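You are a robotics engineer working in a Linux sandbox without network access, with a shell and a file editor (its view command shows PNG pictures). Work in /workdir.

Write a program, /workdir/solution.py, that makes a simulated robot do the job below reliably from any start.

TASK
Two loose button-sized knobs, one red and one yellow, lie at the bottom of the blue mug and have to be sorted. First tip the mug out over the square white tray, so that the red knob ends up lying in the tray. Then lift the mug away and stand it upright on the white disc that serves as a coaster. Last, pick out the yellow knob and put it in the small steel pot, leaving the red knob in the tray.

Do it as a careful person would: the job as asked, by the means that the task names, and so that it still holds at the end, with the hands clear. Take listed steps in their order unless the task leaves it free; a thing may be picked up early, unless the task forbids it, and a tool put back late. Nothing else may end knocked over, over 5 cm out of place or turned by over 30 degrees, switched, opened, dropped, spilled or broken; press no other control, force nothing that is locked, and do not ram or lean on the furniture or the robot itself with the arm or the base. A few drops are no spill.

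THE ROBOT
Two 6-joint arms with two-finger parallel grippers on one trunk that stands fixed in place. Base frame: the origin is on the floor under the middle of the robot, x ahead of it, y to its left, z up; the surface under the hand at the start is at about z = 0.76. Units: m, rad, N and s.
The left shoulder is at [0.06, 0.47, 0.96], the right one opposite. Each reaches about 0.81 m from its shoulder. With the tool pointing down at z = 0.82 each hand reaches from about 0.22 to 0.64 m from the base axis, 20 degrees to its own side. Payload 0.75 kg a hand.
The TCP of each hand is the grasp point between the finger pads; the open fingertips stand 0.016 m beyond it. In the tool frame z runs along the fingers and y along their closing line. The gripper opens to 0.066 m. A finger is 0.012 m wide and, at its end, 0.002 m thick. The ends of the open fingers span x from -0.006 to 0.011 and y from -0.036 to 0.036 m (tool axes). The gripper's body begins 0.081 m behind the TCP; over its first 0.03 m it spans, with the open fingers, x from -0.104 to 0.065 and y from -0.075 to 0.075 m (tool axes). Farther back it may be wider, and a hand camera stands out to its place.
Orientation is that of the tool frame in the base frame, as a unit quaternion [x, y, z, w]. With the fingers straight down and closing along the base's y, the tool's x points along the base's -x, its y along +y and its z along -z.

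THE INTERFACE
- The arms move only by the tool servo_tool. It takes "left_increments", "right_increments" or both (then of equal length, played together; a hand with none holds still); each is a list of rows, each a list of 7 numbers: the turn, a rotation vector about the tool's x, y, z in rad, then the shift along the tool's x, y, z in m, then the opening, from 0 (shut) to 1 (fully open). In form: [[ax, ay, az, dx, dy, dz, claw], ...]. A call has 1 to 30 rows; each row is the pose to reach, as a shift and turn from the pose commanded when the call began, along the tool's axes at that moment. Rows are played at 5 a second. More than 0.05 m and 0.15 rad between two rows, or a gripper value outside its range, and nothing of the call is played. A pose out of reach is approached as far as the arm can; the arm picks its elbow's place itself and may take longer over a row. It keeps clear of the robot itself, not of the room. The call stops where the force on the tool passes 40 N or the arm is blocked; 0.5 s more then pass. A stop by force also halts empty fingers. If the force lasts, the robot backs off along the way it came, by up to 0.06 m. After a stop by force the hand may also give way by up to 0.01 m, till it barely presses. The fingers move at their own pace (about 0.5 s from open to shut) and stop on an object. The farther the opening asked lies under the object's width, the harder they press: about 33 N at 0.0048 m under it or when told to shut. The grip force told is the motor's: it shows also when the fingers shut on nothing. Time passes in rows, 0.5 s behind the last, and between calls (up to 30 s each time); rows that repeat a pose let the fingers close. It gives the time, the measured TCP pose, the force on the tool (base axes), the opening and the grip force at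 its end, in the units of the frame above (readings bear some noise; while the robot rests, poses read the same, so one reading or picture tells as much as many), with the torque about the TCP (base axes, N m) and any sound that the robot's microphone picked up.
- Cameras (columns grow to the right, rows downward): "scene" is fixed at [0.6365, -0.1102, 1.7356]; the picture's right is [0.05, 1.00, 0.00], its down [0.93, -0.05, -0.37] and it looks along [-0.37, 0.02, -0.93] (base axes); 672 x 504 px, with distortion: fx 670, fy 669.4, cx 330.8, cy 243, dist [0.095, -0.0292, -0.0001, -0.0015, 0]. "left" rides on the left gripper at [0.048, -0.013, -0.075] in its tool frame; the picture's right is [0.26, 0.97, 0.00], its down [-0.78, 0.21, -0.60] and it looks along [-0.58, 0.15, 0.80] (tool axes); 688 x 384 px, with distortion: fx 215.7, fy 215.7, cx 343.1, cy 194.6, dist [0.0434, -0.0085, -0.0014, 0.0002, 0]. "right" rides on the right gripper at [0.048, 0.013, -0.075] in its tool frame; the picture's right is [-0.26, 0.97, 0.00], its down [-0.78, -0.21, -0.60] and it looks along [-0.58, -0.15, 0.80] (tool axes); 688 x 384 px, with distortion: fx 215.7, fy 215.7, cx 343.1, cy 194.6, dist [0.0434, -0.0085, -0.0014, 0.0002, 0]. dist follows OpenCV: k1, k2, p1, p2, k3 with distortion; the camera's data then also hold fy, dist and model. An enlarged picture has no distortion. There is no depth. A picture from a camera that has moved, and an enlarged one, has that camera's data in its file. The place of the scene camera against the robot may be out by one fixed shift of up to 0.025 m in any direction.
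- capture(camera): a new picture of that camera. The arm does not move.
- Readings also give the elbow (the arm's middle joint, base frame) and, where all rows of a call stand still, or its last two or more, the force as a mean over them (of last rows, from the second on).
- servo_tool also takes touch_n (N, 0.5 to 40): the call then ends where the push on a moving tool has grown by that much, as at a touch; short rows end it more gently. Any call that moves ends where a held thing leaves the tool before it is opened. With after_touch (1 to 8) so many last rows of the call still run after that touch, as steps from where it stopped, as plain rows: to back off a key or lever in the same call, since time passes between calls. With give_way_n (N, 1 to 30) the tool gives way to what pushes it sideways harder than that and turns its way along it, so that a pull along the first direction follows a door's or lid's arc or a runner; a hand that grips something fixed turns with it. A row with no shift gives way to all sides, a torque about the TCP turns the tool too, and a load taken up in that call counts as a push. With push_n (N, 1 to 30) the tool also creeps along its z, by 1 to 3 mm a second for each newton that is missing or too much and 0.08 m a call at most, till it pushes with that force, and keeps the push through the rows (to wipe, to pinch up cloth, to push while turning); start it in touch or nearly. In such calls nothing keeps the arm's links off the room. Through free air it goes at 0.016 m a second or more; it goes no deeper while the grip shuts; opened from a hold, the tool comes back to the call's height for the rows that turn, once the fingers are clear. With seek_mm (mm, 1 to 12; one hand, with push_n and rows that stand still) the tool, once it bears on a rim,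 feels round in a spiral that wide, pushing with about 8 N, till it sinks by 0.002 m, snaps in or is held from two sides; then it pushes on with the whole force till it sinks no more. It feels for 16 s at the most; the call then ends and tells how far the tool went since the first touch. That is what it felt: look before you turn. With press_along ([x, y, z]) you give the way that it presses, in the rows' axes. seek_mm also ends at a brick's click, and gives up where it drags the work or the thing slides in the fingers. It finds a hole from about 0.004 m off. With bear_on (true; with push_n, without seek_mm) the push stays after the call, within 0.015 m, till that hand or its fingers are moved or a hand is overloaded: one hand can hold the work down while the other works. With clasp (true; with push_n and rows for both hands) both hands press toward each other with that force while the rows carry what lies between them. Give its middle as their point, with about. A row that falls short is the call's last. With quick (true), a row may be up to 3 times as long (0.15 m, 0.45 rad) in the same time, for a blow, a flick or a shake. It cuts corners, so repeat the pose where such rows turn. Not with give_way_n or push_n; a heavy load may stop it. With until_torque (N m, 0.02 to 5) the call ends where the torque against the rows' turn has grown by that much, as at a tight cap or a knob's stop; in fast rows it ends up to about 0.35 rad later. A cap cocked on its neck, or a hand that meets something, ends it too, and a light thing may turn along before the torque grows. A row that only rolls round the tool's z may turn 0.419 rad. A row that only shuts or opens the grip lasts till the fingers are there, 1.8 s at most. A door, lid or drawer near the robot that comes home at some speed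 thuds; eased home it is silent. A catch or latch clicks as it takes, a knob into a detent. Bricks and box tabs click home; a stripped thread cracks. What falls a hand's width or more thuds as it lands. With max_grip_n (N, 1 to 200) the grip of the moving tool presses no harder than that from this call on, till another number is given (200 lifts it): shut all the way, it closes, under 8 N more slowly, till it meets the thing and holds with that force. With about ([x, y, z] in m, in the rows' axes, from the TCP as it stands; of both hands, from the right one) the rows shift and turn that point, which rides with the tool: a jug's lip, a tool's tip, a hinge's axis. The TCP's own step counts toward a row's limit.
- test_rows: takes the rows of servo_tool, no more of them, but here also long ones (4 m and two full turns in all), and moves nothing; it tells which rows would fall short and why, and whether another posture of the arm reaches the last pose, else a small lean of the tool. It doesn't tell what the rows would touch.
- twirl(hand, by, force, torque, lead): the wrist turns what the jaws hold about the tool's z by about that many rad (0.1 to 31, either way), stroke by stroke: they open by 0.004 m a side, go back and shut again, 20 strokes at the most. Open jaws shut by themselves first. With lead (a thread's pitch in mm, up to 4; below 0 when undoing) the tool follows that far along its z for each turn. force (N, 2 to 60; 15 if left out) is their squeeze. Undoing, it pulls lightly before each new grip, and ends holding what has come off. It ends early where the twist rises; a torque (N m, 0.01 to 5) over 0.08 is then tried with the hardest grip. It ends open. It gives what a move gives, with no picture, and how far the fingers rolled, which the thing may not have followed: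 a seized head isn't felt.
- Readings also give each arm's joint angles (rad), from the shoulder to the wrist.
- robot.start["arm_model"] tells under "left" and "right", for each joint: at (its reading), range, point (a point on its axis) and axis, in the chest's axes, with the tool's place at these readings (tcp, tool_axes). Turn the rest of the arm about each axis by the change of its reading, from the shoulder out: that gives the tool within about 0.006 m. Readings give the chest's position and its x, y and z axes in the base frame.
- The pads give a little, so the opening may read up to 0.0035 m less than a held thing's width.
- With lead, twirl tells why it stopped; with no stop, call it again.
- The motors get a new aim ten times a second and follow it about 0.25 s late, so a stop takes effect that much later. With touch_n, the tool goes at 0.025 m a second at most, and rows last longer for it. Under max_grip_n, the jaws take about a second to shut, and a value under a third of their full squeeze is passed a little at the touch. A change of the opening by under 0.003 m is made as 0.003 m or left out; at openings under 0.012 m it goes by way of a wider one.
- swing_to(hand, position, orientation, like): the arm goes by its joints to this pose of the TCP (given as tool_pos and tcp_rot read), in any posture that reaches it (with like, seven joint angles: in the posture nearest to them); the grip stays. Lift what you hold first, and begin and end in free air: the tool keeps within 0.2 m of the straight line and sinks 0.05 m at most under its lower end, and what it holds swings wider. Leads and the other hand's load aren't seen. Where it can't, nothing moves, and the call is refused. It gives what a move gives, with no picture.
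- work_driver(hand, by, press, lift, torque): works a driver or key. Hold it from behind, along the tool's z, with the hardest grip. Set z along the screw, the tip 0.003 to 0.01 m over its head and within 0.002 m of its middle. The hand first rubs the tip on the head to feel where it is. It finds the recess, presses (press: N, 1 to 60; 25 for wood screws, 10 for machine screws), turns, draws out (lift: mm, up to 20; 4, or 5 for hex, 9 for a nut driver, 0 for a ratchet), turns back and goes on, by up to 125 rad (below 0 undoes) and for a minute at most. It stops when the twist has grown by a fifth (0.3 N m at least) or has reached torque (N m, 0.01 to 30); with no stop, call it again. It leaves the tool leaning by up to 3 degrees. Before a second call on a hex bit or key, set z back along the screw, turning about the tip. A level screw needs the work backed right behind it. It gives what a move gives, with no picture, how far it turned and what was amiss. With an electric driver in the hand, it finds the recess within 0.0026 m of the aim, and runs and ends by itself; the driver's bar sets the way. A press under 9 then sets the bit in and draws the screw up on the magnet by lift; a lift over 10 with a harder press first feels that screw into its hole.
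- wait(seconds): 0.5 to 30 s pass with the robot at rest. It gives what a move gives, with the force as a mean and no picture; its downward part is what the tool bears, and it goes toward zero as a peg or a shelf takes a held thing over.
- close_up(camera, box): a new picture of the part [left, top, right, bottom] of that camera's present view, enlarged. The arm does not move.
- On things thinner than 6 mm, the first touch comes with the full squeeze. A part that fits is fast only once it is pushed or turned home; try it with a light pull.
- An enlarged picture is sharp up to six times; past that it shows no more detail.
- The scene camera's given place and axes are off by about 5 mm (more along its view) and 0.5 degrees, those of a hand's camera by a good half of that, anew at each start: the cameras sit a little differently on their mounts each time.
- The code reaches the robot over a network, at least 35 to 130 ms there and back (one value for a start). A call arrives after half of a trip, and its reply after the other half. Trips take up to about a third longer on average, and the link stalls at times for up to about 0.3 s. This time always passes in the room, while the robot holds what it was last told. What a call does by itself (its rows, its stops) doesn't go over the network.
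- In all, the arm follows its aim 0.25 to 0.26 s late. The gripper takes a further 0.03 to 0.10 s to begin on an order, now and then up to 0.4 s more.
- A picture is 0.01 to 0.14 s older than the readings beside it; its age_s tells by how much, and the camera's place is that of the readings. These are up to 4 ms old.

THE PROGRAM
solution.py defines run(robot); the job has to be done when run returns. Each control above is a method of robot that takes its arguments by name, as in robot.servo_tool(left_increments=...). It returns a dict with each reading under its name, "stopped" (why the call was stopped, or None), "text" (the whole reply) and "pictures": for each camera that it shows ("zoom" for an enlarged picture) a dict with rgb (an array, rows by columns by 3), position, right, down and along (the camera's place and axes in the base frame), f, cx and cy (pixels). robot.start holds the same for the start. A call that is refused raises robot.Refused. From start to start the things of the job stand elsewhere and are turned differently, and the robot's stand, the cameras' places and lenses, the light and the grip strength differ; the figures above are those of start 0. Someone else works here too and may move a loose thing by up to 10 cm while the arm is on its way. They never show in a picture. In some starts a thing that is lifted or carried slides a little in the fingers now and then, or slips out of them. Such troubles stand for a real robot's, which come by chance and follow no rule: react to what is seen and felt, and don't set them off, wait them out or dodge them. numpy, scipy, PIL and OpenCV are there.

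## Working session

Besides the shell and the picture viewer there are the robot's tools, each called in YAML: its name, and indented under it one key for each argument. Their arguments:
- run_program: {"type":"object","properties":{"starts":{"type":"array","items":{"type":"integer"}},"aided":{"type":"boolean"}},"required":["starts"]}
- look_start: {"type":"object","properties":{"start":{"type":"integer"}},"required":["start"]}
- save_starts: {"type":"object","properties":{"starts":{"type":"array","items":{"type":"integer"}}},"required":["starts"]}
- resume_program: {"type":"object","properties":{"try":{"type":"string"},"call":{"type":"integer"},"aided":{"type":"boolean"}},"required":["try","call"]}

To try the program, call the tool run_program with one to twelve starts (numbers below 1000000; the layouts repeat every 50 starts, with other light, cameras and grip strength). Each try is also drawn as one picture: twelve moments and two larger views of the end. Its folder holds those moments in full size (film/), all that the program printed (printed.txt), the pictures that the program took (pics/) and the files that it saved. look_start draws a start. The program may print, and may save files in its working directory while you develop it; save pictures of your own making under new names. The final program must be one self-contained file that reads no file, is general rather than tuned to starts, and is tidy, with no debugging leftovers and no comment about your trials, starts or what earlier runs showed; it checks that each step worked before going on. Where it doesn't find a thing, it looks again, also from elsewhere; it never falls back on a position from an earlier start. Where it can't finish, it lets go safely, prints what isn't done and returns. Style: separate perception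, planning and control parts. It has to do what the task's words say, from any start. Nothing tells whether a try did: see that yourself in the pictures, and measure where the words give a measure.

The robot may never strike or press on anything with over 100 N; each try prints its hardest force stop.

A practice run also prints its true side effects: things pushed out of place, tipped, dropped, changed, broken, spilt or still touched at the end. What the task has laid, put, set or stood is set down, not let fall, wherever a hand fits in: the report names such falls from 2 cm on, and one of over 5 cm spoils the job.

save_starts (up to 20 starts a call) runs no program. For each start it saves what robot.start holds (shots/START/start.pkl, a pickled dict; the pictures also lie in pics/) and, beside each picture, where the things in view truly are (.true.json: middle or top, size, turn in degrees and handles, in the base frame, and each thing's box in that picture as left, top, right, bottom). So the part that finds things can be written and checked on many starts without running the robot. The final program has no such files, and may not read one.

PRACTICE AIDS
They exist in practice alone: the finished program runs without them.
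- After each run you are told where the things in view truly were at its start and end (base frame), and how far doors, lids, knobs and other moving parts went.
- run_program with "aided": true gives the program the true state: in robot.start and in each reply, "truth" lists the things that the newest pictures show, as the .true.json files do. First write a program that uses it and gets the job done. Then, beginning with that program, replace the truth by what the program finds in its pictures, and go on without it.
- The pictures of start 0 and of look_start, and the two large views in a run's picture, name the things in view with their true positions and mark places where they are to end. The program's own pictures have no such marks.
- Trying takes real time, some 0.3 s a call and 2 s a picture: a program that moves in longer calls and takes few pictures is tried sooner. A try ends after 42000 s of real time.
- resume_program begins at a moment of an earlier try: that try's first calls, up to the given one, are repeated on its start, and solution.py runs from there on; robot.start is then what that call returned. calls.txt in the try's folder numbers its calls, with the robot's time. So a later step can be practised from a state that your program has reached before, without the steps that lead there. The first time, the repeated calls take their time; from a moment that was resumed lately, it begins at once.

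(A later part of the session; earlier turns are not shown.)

```bash
cd /workdir && wc -l dev/src/*.py && cat dev/src/e_job.py
```

```text
  150 dev/src/a_base.py
  690 dev/src/b_view.py
  350 dev/src/c_plan.py
  162 dev/src/d_control.py
  447 dev/src/e_job.py
 1799 total
# ======================================================================================
# The job
# ======================================================================================

# The tool's height over the table at which the fingers still clear the pot's rim.
POT_DEPTH = 0.044
# The least difference in yellowness that tells the knobs apart, in square millimetres.
CLEAR_COLOUR = 20


class Job:
    """The steps of the job. Each looks before it acts and checks what came of it."""

    def __init__(self, robot):
        self.robot, self.world = robot, World()
        self.hands = {side: Hand(robot, self.world, side) for side in SHOULDER}
        self.left, self.right = self.hands["left"], self.hands["right"]
        self.cameras = Cameras(robot, self.world, self.hands)
        self.steps = {"find the things": self.survey, "tip the mug out over the tray": self.tip_mug,
                      "stand the mug on the disc": self.rest_mug, "put the yellow knob in the pot": self.sort_knobs}
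        self.to_do = list(self.steps)
        # The way back from pouring, which the next step begins with.
        self.way_back = []

    def work(self):
        setbacks = 0
        while self.to_do:
            try:
                self.steps[self.to_do[0]]()
                del self.to_do[0]
            except Setback as setback:
                setbacks += 1
                if setbacks > 14:
                    raise
                print("Trying again: %s." % setback)
                self.recover()

    def recover(self):
        """Take account of what has slipped, and draw the empty hands back."""
        for hand in self.hands.values():
            if hand.slipped:
                if hand.hold.name == "mug":
                    self.leave_mug(hand, 0.03)
                hand.hold = None
            if hand.hold is None:
                if hand.tool[2, 3] < TABLE + 0.16:
                    hand.follow([shifted(backed(hand.tool, 0.04), 0.03 * Z)], step=0.015)
                self.park(hand)

    def give_up(self):
        """Set down whatever is still held, and draw the hands back."""
        for hand in self.hands.values():
            if hand.hold and not hand.slipped:
                if hand.hold.name == "mug":
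                    self.stand_mug(hand, plan_handover(Room(self.world)))
                else:
                    self.lay_knob(hand, 0.0)
        self.recover()

    # ---- moving and looking ----

    @staticmethod
    def lookout(side, x=0.23, y=0.32, z=1.17, lean=0.2, inward=0.3):
        """A pose high on a hand's own side, from which its camera overlooks the table."""
        sign = np.sign(SHOULDER[side][1])
        return pose(pointing(-sign * inward, lean), [x, sign * y, z])

    def way(self, hand, goal, margin=0.025):
        return transit(Room(self.world), hand.side, hand.tool, goal, hand.points, margin)

    def travel(self, hand, goal):
        path = self.way(hand, goal)
        return path is not None and hand.follow(path, step=0.04)

    def park(self, hand):
        hand.opening = 1.0
        goal = self.lookout(hand.side)
        if np.linalg.norm((hand.tool - goal)[:3, 3]) > 0.05 and not self.travel(hand, goal):
            hand.follow([shifted(hand.tool, 0.1 * Z), goal])

    def make_room(self, hand):
        """Get the other arm out of this one's way."""
        self.park(self.left if hand is self.right else self.right)

    def survey(self):
        """Find all four things, from as many places as it takes."""
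        for hand in self.hands.values():
            hand.follow([self.lookout(hand.side)], step=0.04)
        for place in (None, (0.26, 0.2, 1.12, 0.15, 0.0), (0.3, 0.36, 1.08, 0.0, 0.6), (0.22, 0.25, 1.2, 0.35, -0.2)):
            for name in ("right", "left", "scene") if place else ("scene", "right", "left"):
                if place and name in self.hands:
                    self.hands[name].follow([self.lookout(name, *place)], step=0.04)
                self.cameras.look(name, *self.unconfirmed())
            if place and not self.unconfirmed():
                break
        if self.world.known != set(OUTLINES):
            raise Failure("not found: " + ", ".join(sorted(set(OUTLINES) - self.world.known)))
        for name in self.unconfirmed():
            self.locate(self.nearer_hand(self.world.place(name)), name)
        self.world.widen_free_span()

    def unconfirmed(self):
        return [name for name in OUTLINES if len(self.world.witnesses[name]) < 2]

    def overlook(self, hand, target, distance, choice=0):
        """Bring a point before a hand's camera; tells whether that could be done."""
        self.make_room(hand)
        hand.opening = 1.0
        options = list(vantages(self.world, hand.side, target, distance))
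        return bool(options) and self.travel(hand, options[choice % len(options)])

    def locate(self, hand, name, distance=0.3):
        """Bring a thing before a hand's camera, looking from elsewhere if it isn't where it was."""
        handle_seen = name != "mug"
        for attempt in range(6):
            target = self.world.place(name) + 0.04 * Z
            arrived = self.overlook(hand, target, distance + 0.02 * attempt, attempt)
            seen = self.cameras.look(hand.side, name) if arrived else set()
            handle_seen |= "handle" in seen
            if not (name in seen and handle_seen):
                for other in self.others(hand):
                    handle_seen |= "handle" in self.cameras.look(other, *({name} - seen))
            if name in seen and handle_seen and np.hypot(*(self.world.place(name) - target)[:2]) < 0.04:
                return
        raise Failure("the %s can't be found" % name)

    def others(self, hand):
        """The cameras that a hand doesn't carry."""
        return ["scene"] + [side for side in self.hands if side != hand.side]

    def confirm(self, name, cameras, within=0.015):
        """Make sure, with the first of these cameras that sees it, that a thing hasn't been moved."""
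        before = self.world.place(name)
        any(name in self.cameras.look(camera, name) for camera in cameras)
        if np.linalg.norm(self.world.place(name) - before) > within:
            raise Setback("the %s has been moved" % name)

    # ---- the mug ----

    def take_mug(self, hand, suits):
        """Pinch the mug's wall, by a grip that suits, and lift it a little."""
        self.locate(hand, "mug")
        self.world.widen_free_span()
        grip = self.mug_grip(hand, suits)
        if grip is None:
            raise Setback("the %s hand can't reach the mug" % hand.side)
        self.close_in(hand, grip)
        tool = self.world.thing("mug") @ grip
        hand.move([tool], step=0.012)
        hand.settle(tool, 0.003, tries=2)
        if not 0.002 < hand.grip(0) < 0.009:
            hand.grip(RIM_OPENING)
            raise Setback("the fingers missed the mug's wall")
        self.world.known.discard("mug")
        hand.hold = Hold("mug", grip)
        hand.move([backed(tool, 0.03)], step=0.008)

    def mug_grip(self, hand, suits):
        room = Room(self.world, without=["mug"])
        return next((grip for grip in plan_rim_grips(room, hand.side) if suits(room, grip)), None)

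    def close_in(self, hand, grip):
        """Come down to just over the mug's rim, watching that it stays where it was."""
        planned = self.world.thing("mug")
        hand.opening = RIM_OPENING / FULL_OPENING
        for height in (0.075, 0.05):
            goal = backed(self.world.thing("mug") @ grip, height)
            hand.move(self.way(hand, goal) if height > 0.06 else [goal], 0.004)
            seen = self.cameras.look(hand.side)
            shift = twist_between(planned, self.world.thing("mug"))
            if "mug" not in seen and height < 0.06 or np.linalg.norm(shift[3:]) > 0.02 or abs(shift[2]) > 0.3:
                raise Setback("the mug is not where it was")
        hand.move([backed(self.world.thing("mug") @ grip, 0.05)], 0.0025)

    def check_hold(self, hand):
        """See how the mug sits in the fingers now; tells whether it is still held deep."""
        view = self.cameras.view(hand.side)
        grip = held_mug(view, self.world.mount(view), hand.hold.grip)
        if grip is not None:
            hand.hold = Hold("mug", grip)
        return hand.hold.grip[2, 3] < MUG_HEIGHT - 0.4 * RIM_DEPTH

    def leave_mug(self, hand, spread):
        """Take the mug to stand where the hand has last held it."""
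        mug = hand.tool @ inverse(hand.hold.grip)
        self.world.assume("mug", [*apply(mug, MUG_HEIGHT / 2 * Z)[:2], bearing(mug[:3, 0])], [spread, spread, 25 * spread])
        hand.hold = None

    def stand_mug(self, hand, spot, before_landing=lambda: None):
        """Carry the mug low to a spot, set it down there and rise out of it."""
        self.check_hold(hand)
        way = plan_set_down(Room(self.world), hand.side, hand.tool, hand.hold.grip, spot)
        if way is None:
            raise Failure("there is no way to set the mug down")
        path, mug = way
        hand.move(path, step=0.02, angle=0.1)
        before_landing()
        self.check_hold(hand)
        tool = mug @ hand.hold.grip
        hand.move([backed(tool, 0.025)], 0.003)
        hand.move([backed(tool, 0.01)], step=0.007)
        hand.follow([backed(tool, -0.008)], step=0.004)
        hand.relax()
        self.leave_mug(hand, 0.006)
        hand.grip(RIM_OPENING)
        hand.follow([backed(hand.tool, 0.065)], step=0.015)

    def hold_mug(self, suits=lambda room, grip: True):
        """Have the mug in the left hand. If that can't reach it, the right hand first brings it nearer."""
        if self.left.hold:
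            return
        if self.right.hold or self.mug_grip(self.left, suits) is None:
            if not self.right.hold:
                self.take_mug(self.right, lambda room, grip: True)
            self.confirm("tray", self.others(self.right), np.inf)
            self.stand_mug(self.right, plan_handover(Room(self.world)), lambda: self.confirm("tray", self.others(self.right)))
        self.take_mug(self.left, suits)

    def tip_mug(self):
        hand = self.left
        self.hold_mug(lambda room, grip: plan_tipping(room, hand.side, backed(self.world.thing("mug") @ grip, 0.03), grip))
        self.confirm("tray", self.others(hand), np.inf)
        plan = self.check_hold(hand) and plan_tipping(Room(self.world), hand.side, hand.tool, hand.hold.grip)
        if not plan:
            self.stand_mug(hand, plan_handover(Room(self.world)))
            raise Setback("the mug needs a new grip")
        lining_up, tilting, beyond = plan
        hand.move(lining_up, step=0.02, angle=0.1)
        self.confirm("tray", self.others(hand))
        hand.move(tilting, step=0.015, angle=0.055)
        hand.settle(tilting[-1], 0.004)
        hand.move(beyond[:8], angle=0.012)
        hand.move(beyond[8:], angle=0.03)
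        self.robot.wait(seconds=1.0)
        self.way_back = [shifted(tool, 0.015 * Z) for tool in (tilting + beyond)[::-1]]

    def mug_is_on_disc(self):
        return "mug" in self.world.known and np.hypot(*(self.world.place("mug") - self.world.place("disc"))[:2]) < 0.014

    def rest_mug(self):
        hand, way_back, self.way_back = self.left, self.way_back, []
        if way_back:
            hand.follow(way_back, step=0.015, angle=0.055)
        if not self.mug_is_on_disc():
            self.hold_mug()
            self.confirm("disc", self.others(hand), np.inf)
            self.stand_mug(hand, self.world.place("disc") + DISC_HEIGHT * Z, lambda: self.confirm("disc", ["scene", "left"]))
        self.locate(hand, "mug")
        self.confirm("disc", ["left", "scene"], np.inf)
        if not self.mug_is_on_disc():
            raise Setback("the mug is off the middle of the disc")

    # ---- the knobs ----

    def spot_knobs(self, camera, area):
        return self.world.note_knobs(self.cameras.knobs_in(camera, area))

    def nearer_hand(self, point):
        return self.left if point[1] > -0.05 else self.right

    def holds_knob(self, name):
        """Look into the pot or the mug for a knob."""
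        for choice in range(3):
            self.locate(self.left, name)
            if self.overlook(self.left, self.world.place(name), 0.24, choice) and \
                    self.cameras.knobs_in("left", lambda: self.world.inside(name)):
                return True
        return False

    def count_knobs(self):
        """Account for both knobs. Leaves those that lie in the open in the world; returns how many are in the pot."""
        world, seen = self.world, Counter()
        self.park(self.left)
        self.make_room(self.left)
        self.confirm("tray", ["scene", "right", "left"], np.inf)
        for camera in ("right", "left", "scene"):
            seen.update(self.spot_knobs(camera, lambda: world.inside("tray")))
        potted = len(seen) < 2 and self.holds_knob("pot")
        for corner in itertools.product((-0.06, 0.06), repeat=2):
            target = apply(world.thing("tray"), np.array([*corner, 0]))
            hand = self.nearer_hand(target)
            if len(seen) + potted < 2 and self.overlook(hand, target, 0.27):
                seen.update(self.spot_knobs(hand.side, lambda: world.inside("tray")))
        world.knobs = [knob for knob, _ in seen.most_common(2)]
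        if len(seen) + potted < 2 and self.holds_knob("mug"):
            self.to_do = list(self.steps)[1:]
            raise Setback("a knob is still in the mug")
        middles = [np.array([x, y, TABLE]) for x in (0.29, 0.46) for y in np.arange(-0.42, 0.5, 0.17)]
        for middle in sorted(middles, key=lambda point: np.linalg.norm(point - (world.place("tray") + world.place("pot")) / 2)):
            hand = self.nearer_hand(middle)
            if len(world.knobs) + potted < 2 and self.overlook(hand, middle, 0.3):
                self.spot_knobs(hand.side, lambda: world.on_table(middle, 0.1))
        if len(world.knobs) + potted != 2:
            raise Setback("the two knobs can't be made out")
        return potted

    def colours_are_clear(self):
        return np.ptp([knob.yellowness for knob in self.world.knobs]) > CLEAR_COLOUR

    def sort_knobs(self):
        world = self.world
        for _ in range(8):
            potted = self.count_knobs()
            for choice, knob in itertools.product((0, 4), [] if potted else list(world.knobs)):
                hand = self.nearer_hand(knob.centre)
                if not self.colours_are_clear() and self.overlook(hand, knob.centre, 0.19, choice):
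                    self.spot_knobs(hand.side, lambda: world.around(knob))
            red, *yellow = sorted(world.knobs, key=lambda knob: knob.yellowness)
            if potted and red.yellowness > CLEAR_COLOUR:
                raise Failure("the wrong knob is in the pot")
            if not world.in_tray(red.centre):
                self.shift_knob(red)
            elif yellow:
                self.pot_knob(yellow[0])
            elif self.mug_is_on_disc():
                return
            else:
                self.to_do = list(self.steps)[2:]
                raise Setback("the mug is no longer on the disc")
        raise Failure("the knobs can't be sorted")

    def pinches(self, hand, knob):
        return plan_knob_pinches(Room(self.world, without=[knob]), hand.side, knob)

    def pot_knob(self, knob):
        """Bring the knob that is taken for the yellow one to the pot, or at least nearer to that."""
        hand, clear = self.left, self.colours_are_clear()
        if not self.pinches(hand, knob):
            return self.shift_knob(knob)
        self.take_knob(hand, knob)
        if not clear:
            knob.yellowness += self.show_knob(hand)
            if knob.yellowness < CLEAR_COLOUR:
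                return self.lay_knob(hand, knob.yellowness)
        self.confirm("pot", self.others(hand), np.inf)
        for _ in range(3):
            before = self.world.place("pot")
            way = plan_lowering(Room(self.world), hand.side, hand.tool, before + POT_DEPTH * Z, hand.points, 0.08)
            hand.move(way and way[0], 0.004, step=0.025, angle=0.12)
            seen = any("pot" in self.cameras.look(camera, "pot") for camera in [hand.side] + self.others(hand))
            if seen and np.linalg.norm(self.world.place("pot") - before) < 0.015:
                return self.release_knob(hand, pose(way[1][:3, :3], self.world.place("pot") + POT_DEPTH * Z), 0.075)
        self.lay_knob(hand, knob.yellowness)

    def shift_knob(self, knob):
        """Bring a knob to a clear spot in the tray, or drag it free if no hand can pinch it."""
        for hand in (self.left, self.right):
            if self.pinches(hand, knob):
                self.take_knob(hand, knob)
                return self.lay_knob(hand, knob.yellowness)
        for hand in sorted(self.hands.values(), key=lambda hand: np.linalg.norm(knob.centre - SHOULDER[hand.side])):
            if plan_drags(Room(self.world, without=[knob]), hand.side, knob):
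                return self.drag_knob(hand, knob)
        raise Failure("a knob can't be reached")

    def hover(self, hand, knob, plan):
        """Come to just short of the pose that `plan()` gives for a knob, correcting by sight. Returns that pose."""
        self.make_room(hand)
        for _ in range(4):
            tool = plan()
            goal = backed(tool, 0.045)
            near = np.abs(twist_between(hand.tool, goal) / [0.2, 0.2, 0.2, 0.015, 0.015, 0.015]).max() < 1
            hand.move([goal] if near else self.way(hand, goal, 0.015), 0.002)
            if knob not in self.spot_knobs(hand.side, lambda: self.world.around(knob)):
                raise Setback("the knob is not where it was")
            error = twist_between(tool, plan())
            if np.linalg.norm(error[:3]) < 0.01 and np.linalg.norm(error[3:]) < 0.003:
                break
        return plan()

    def take_knob(self, hand, knob):
        """Pinch a knob and lift it a little."""
        def plan():
            options = self.pinches(hand, knob)
            if not options:
                raise Setback("the knob can't be pinched")
            pinch = min(options[:4], key=lambda option: round(np.linalg.norm(turn_vector(option.axes @ hand.tool[:3, :3].T)), 2))
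            hand.opening = pinch.opening / FULL_OPENING
            return knob_pinch(knob, pinch.axes, pinch.offset)

        tool = self.hover(hand, knob, plan)
        hand.move([backed(tool, 0.03)], 0.0015, step=0.01)
        hand.move([tool], step=0.007)
        hand.settle(tool, 0.002, tries=2)
        opening = hand.reading.width
        if not 0.012 < hand.grip(0) < 0.026:
            hand.grip(opening)
            raise Setback("the fingers missed the knob")
        self.world.knobs.remove(knob)
        hand.hold = Hold("knob", inverse(knob.place) @ tool)
        hand.move([backed(tool, 0.035)], step=0.01)
        if not any("tray" in self.cameras.look(camera) for camera in ["scene", *self.hands]):
            self.release_knob(hand, tool, 0.035)
            raise Setback("the tray came up with the knob")

    def drag_knob(self, hand, knob):
        def plan():
            options = plan_drags(Room(self.world, without=[knob]), hand.side, knob)
            if not options:
                raise Setback("the knob can't be dragged")
            return min(options[:3], key=lambda option: round(np.linalg.norm(turn_vector((option[0] @ inverse(hand.tool))[:3, :3])), 2))

        self.hover(hand, knob, lambda: plan()[0])
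        first, last = plan()
        hand.opening = 0.0
        hand.move([shifted(first, 0.012 * Z)], 0.0015, step=0.01)
        hand.follow([shifted(first, -0.005 * Z), shifted(last, -0.005 * Z), shifted(last, 0.04 * Z)], step=0.004)

    def show_knob(self, hand):
        """Turn the held knob's cap to the scene camera; returns its yellowness."""
        eye = self.world.camera(self.cameras.view("scene"))[:3, 3]
        hand.move(plan_showing(Room(self.world), hand.side, hand.tool, hand.hold.grip, hand.points, eye))
        view = self.cameras.zoom("scene", hand.tool[None, :3, 3] + [[0.02, 0.02, 0], [-0.02, -0.02, 0]])
        knob = apply(hand.tool @ inverse(hand.hold.grip), 1.8 * KNOB_POINTS)
        return yellowness(view, self.world.camera(view), knob) if view else 0.0

    def lay_knob(self, hand, colour):
        """Put the held knob down on a clear spot in the tray."""
        room = Room(self.world)
        spot = plan_clear_spots(room)[0]
        way = plan_lowering(room, hand.side, hand.tool, spot + (hand.load[:, 2].max() + 0.001) * Z, hand.points, 0.04)
        hand.move(way and way[0], 0.003, step=0.025, angle=0.12)
        self.release_knob(hand, way[1], 0.04)
        self.world.knobs.append(Knob(shifted(STANCES[0], spot), colour))

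    def release_knob(self, hand, tool, hover):
        """Go straight down to a pose, open the fingers a little, and rise again."""
        hand.move([shifted(tool, hover * Z)], 0.002)
        hand.move([tool], step=0.01)
        hand.settle(tool, 0.002, tries=2)
        hand.hold = None
        hand.grip(hand.reading.width + 0.006)
        hand.move([shifted(tool, hover * Z)], step=0.015)


def run(robot):
    job = Job(robot)
    try:
        job.work()
        for hand in job.hands.values():
            job.park(hand)
    except (Failure, robot.Refused) as failure:
        print("Stopping: %s. Not done: %s." % (failure, "; ".join(job.to_do) or "draw the hands back"))
        try:
            job.give_up()
        except (Failure, robot.Refused) as second:
            print("The hands could not be cleared: %s." % second)
```

```bash
cd /workdir && cat dev/src/a_base.py && cat dev/src/d_control.py
```

```text
"""Tip two knobs out of a mug into a tray, stand the mug on a disc, put the yellow knob in a pot.

The parts, in order: geometry, perception, planning, control, and the steps of the job.
Units are metres, radians and newtons. A pose is a 4 x 4 matrix in the base frame.
"""
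import copy
import itertools
from collections import Counter, namedtuple

import cv2
import numpy as np
from scipy.linalg import block_diag
from scipy.spatial.transform import Rotation

# ======================================================================================
# Geometry: the things, poses and the arm
# ======================================================================================

TABLE = 0.76
TRAY_HALF, TRAY_HEIGHT, TRAY_FLOOR, TRAY_INNER = 0.12, 0.03, 0.003, 0.114
DISC_RADIUS, DISC_HEIGHT = 0.06, 0.001
POT_RADIUS, POT_HEIGHT, POT_FLOOR = 0.047, 0.085, 0.007
MUG_RADIUS, MUG_HEIGHT, MUG_FLOOR, MUG_WALL = 0.039, 0.095, 0.007, 0.004
KNOB_RADIUS, KNOB_TOP_RADIUS, KNOB_HEIGHT = 0.01, 0.008, 0.016
# Middle line of the handle in the mug's frame: x toward the handle, z up from the foot.
HANDLE = np.array([[0.043, 0, 0.0775], [0.0495, 0, 0.0804], [0.0595, 0, 0.0763], [0.067, 0, 0.0662],
                   [0.069, 0, 0.054], [0.065, 0, 0.040], [0.056, 0, 0.0256], [0.0446, 0, 0.0166]])

FULL_OPENING = 0.066
UPPER_ARM, ELBOW_KINK, FOREARM, HAND_LENGTH = np.hypot(0.3, 0.06), np.arctan2(0.06, 0.3), 0.3, 0.2
SHOULDER = {"left": np.array([0.06, 0.47, 0.96]), "right": np.array([0.06, -0.47, 0.96])}
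# The left arm counts its waist and both rolls the other way round.
JOINT_SIGNS = {"left": np.array([-1, 1, 1, -1, 1, -1]), "right": np.ones(6)}
TOOL_IN_WRIST = np.array([[0.0, 0, 1], [0, 1, 0], [-1, 0, 0]])

X, Y, Z = np.eye(3)


def unit(v):
    return v / np.maximum(np.linalg.norm(v, axis=-1, keepdims=True), 1e-12)


def wrap(angle):
    return (angle + np.pi) % (2 * np.pi) - np.pi


def heading(angle):
    return np.array([np.cos(angle), np.sin(angle), 0.0])


def bearing(v):
    return np.arctan2(v[1], v[0])


def turn(rotation_vector):
    return cv2.Rodrigues(np.asarray(rotation_vector, float))[0]


def turn_vector(matrix):
    return Rotation.from_matrix(matrix).as_rotvec()


def pose(rotation=None, position=(0, 0, 0)):
    result = np.eye(4)
    if rotation is not None:
        result[:3, :3] = rotation
    result[:3, 3] = position
    return result


def upright(position, yaw=0.0):
    return pose(turn(Z * yaw), position)


def inverse(p):
    return pose(p[:3, :3].T, -p[:3, :3].T @ p[:3, 3])


def apply(p, points):
    return points @ p[:3, :3].T + p[:3, 3]


def shifted(p, shift):
    return pose(p[:3, :3], p[:3, 3] + shift)


def nudged(p, twist):
    """The pose turned about its own origin and shifted, both along the outer axes."""
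    return pose(turn(twist[:3]) @ p[:3, :3], p[:3, 3] + twist[3:])


def twist_between(a, b):
    return np.r_[turn_vector(b[:3, :3] @ a[:3, :3].T), b[:3, 3] - a[:3, 3]]


def between(a, b, step=0.02, angle=0.1):
    """Poses along the straight way from a (left out) to b."""
    twist = twist_between(a, b)
    count = int(max(1, np.ceil(np.linalg.norm(twist[3:]) / step), np.ceil(np.linalg.norm(twist[:3]) / angle)))
    return [nudged(a, twist * k / count) for k in range(1, count + 1)]


def pointing(azimuth, lean):
    """Tool axes for fingers that lean from straight down toward an azimuth, hand camera trailing."""
    return turn(Z * azimuth) @ turn(Y * (np.pi - lean))


def arm_chain(side, joints):
    """The elbow, the wrist and the tool's pose at these joint angles."""
    q = joints * JOINT_SIGNS[side]
    waist = turn(Z * q[0])
    elbow = SHOULDER[side] + UPPER_ARM * (waist @ turn(Y * (q[1] + ELBOW_KINK)))[:, 2]
    forearm = waist @ turn(Y * (q[1] + q[2] - np.pi / 2))
    wrist = elbow + FOREARM * forearm[:, 0]
    axes = forearm @ turn(X * q[3]) @ turn(Y * q[4]) @ turn(X * q[5]) @ TOOL_IN_WRIST
    return elbow, wrist, pose(axes, wrist + HAND_LENGTH * axes[:, 2])


def tool_at(side, joints):
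    return arm_chain(side, joints)[2]


def postures(side, tool):
    """The joint angles, elbow up, that reach a tool pose: none, or one for each bend of the wrist."""
    reach = tool[:3, 3] - HAND_LENGTH * tool[:3, 2] - SHOULDER[side]
    cosine = (reach @ reach - UPPER_ARM ** 2 - FOREARM ** 2) / (2 * UPPER_ARM * FOREARM)
    if abs(cosine) > 1:
        return []
    bend, waist = np.arccos(cosine), bearing(reach)
    lean = np.arctan2(np.hypot(*reach[:2]), reach[2]) - np.arctan2(FOREARM * np.sin(bend), UPPER_ARM + FOREARM * cosine)
    w = (turn(Z * waist) @ turn(Y * (lean + bend - np.pi / 2))).T @ tool[:3, :3] @ TOOL_IN_WRIST.T
    return [JOINT_SIGNS[side] * [waist, lean - ELBOW_KINK, bend + ELBOW_KINK, np.arctan2(s * w[1, 0], -s * w[2, 0]),
                                 s * np.arccos(np.clip(w[0, 0], -1, 1)), np.arctan2(s * w[0, 1], s * w[0, 2])]
            for s in (1, -1)]


def ring(radius, height, count):
    """Points of a level circle, anticlockwise, and their tangents."""
    angles = np.arange(count) * 2 * np.pi / count
    outward = np.c_[np.cos(angles), np.sin(angles), np.zeros(count)]
    return radius * outward + height * Z, np.cross(Z, outward)


class Failure(Exception):
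    """A step can't be carried out."""



class Setback(Failure):
    """A step has gone wrong, but may be tried again."""
# ======================================================================================
# Control: the hands and the cameras
# ======================================================================================

# What a hand holds, and the tool's pose in that thing's frame.
Hold = namedtuple("Hold", "name grip")


def reading_of(reply, side):
    tool = pose(Rotation.from_quat(reply[side + "_tcp_rot"]).as_matrix(), reply[side + "_tool_pos"])
    return Reading(side, np.delete(reply[side + "_joint angles"], 2), tool, reply[side + "_width"])


class Hand:
    """One arm. Its methods take true poses and make up for the sag and friction of the soft joints."""

    def __init__(self, robot, world, side):
        self.robot, self.world, self.side = robot, world, side
        self.reading = reading_of(robot.start, side)
        self.aim = self.reading.tool
        self.opening = 1.0
        # The way each joint last moved, and what it has lagged beyond the expected drag.
        self.sense, self.trim = np.zeros(6), np.zeros(6)
        self.hold = None

    @property
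    def tool(self):
        return self.world.true_tool(self.side, self.reading.joints)

    @property
    def load(self):
        """The points of what it holds, in the tool's frame."""
        return self.hold and apply(inverse(self.hold.grip), MUG_POINTS if self.hold.name == "mug" else KNOB_POINTS)

    @property
    def points(self):
        return hand_points(max(self.reading.width, self.opening * FULL_OPENING), self.load)

    @property
    def slipped(self):
        return self.hold is not None and self.reading.width < (0.002 if self.hold.name == "mug" else 0.009)

    def bodies(self):
        """The arm's parts, each as points round a convex body."""
        elbow, wrist, _ = arm_chain(self.side, self.reading.joints)
        ball = lattice(np.full(3, -0.04), np.full(3, 0.04), 0.08)
        parts = [finger_points(self.reading.width), *HAND_PARTS]
        return ([apply(self.tool, part + 0.008 * unit(part - part.mean(axis=0))) for part in parts]
                + [np.vstack([a + ball, b + ball]) for a, b in ((SHOULDER[self.side], elbow), (elbow, wrist))])

    def command_for(self, joints):
        """What the arm has to be told so that it comes to rest at these readings."""
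        _, wrist, tool = arm_chain(self.side, joints)
        laden = self.hold is not None and self.hold.name == "mug"
        lever = np.hypot(*((wrist + tool[:3, 3]) / 2 - SHOULDER[self.side])[:2]) * (1 + 0.2 * laden)
        sag = np.array([0, -0.053 * lever, -0.0066 * (1 + laden), 0, 0, 0])
        friction = np.array([0.001, 0.04 * lever, 0.008, 0.002, 0.003, 0.002])
        return tool_at(self.side, joints + sag + friction * self.sense + self.trim)

    def play(self, aims, **options):
        """Send poses, as the arm reads them, to the robot. Tells whether it went all the way."""
        for first in range(0, len(aims), 30):
            steps = [inverse(self.aim) @ aim for aim in aims[first:first + 30]]
            rows = [[*turn_vector(step[:3, :3]).tolist(), *step[:3, 3].tolist(), self.opening] for step in steps]
            reply = self.robot.servo_tool(**{self.side + "_increments": rows}, **options)
            self.reading, self.aim = reading_of(reply, self.side), aims[first + len(steps) - 1]
            halted = reply["stopped"] or "out of reach" in reply["text"]
            if halted:
                self.aim, self.trim = self.reading.tool, np.zeros(6)
            if self.slipped:
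                raise Setback("the %s slipped from the fingers" % self.hold.name)
            if halted:
                return False
        return True

    def follow(self, path, step=0.03, angle=0.14):
        """Move along straight lines through true poses, by at most `step` and `angle` a row."""
        joints = turning_point = self.reading.joints
        aims, last = [self.aim], self.tool
        for goal in path:
            for tool in between(last, goal, step, angle):
                joints = self.world.joints_for(self.side, tool, joints)
                if joints is None:
                    return False
                moves = np.abs(joints - turning_point) > 0.003
                self.sense = np.where(moves, np.sign(joints - turning_point), self.sense)
                turning_point = np.where(moves, joints, turning_point)
                aims += between(aims[-1], self.command_for(joints), 0.045, 0.145)
            last = goal
        return self.play(aims[1:] + aims[-1:])

    def settle(self, goal, within, tries=5):
        """Correct what lag is left till the tool is at the goal. For free air only."""
        for _ in range(tries):
            error = twist_between(self.tool, goal)
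            if np.linalg.norm(error[3:]) < within and np.linalg.norm(error[:3]) < 0.03:
                return True
            joints = self.world.joints_for(self.side, goal, self.reading.joints)
            if joints is None:
                return False
            self.trim = (self.trim + 0.6 * (joints - self.reading.joints)).clip(-0.025, 0.025)
            if not self.follow([goal]):
                return False
        return np.linalg.norm((self.tool - goal)[:3, 3]) < within + 0.004

    def move(self, path, within=None, **pace):
        """Follow a path that has to be there and to be gone in full; `within` is how near to come to its end."""
        if not (path and self.follow(path, **pace) and (within is None or self.settle(path[-1], within))):
            raise Setback("the %s arm can't get there" % self.side)

    def relax(self):
        """Stop pressing on whatever the hand has met."""
        self.sense = np.zeros(6)
        aim = self.command_for(self.reading.joints)
        self.play(between(self.aim, aim, 0.045, 0.145))

    def grip(self, width):
        """Open or shut the fingers to a width; returns the width they come to."""
        self.opening = float(np.clip(width / FULL_OPENING, 0, 1))
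        self.play([self.aim] * 3)
        return self.reading.width


class Cameras:
    """Takes pictures, blanks out the arms in them, and passes what they show to the world."""

    def __init__(self, robot, world, hands):
        self.robot, self.world, self.hands = robot, world, hands

    def view(self, name, box=None):
        if box is None:
            picture = self.robot.capture(camera=name)["pictures"][name]
        else:
            picture = self.robot.close_up(camera=name, box=box)["pictures"]["zoom"]
        return View(picture, self.hands[name].reading if name in self.hands else None)

    def without_arms(self, view):
        camera = self.world.camera(view)
        for hand in self.hands.values():
            for body in ([] if view.reading is hand.reading else hand.bodies()) + ([apply(hand.tool, hand.load)] if hand.hold else []):
                view.hide(body, camera)
        return view

    def look(self, name, *wanted):
        """Update the world from a new picture; returns the names of what it showed."""
        return self.world.observe(self.without_arms(self.view(name)), wanted)

    def zoom(self, name, points):
        """Update the world from a new picture, and enlarge what it shows round these points; None if it doesn't."""
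        view = self.without_arms(self.view(name))
        self.world.observe(view)
        reach = np.vstack([points + 0.018 * corner for corner in (X + Z, Y + Z, -X, -Y)])
        pixels = view.project(reach, self.world.camera(view))
        low, high = np.maximum(pixels.min(axis=0), 0), np.minimum(pixels.max(axis=0), view.size - 1)
        return self.view(name, np.r_[low, high].astype(int).tolist()) if (high - low).min() > 20 else None

    def knobs_in(self, name, area):
        """The knobs that a camera sees in the area that `area()` gives."""
        view = self.zoom(name, area().spots) if len(area().spots) else None
        return find_knobs(self.without_arms(view), self.world.camera(view), area()) if view else []
```

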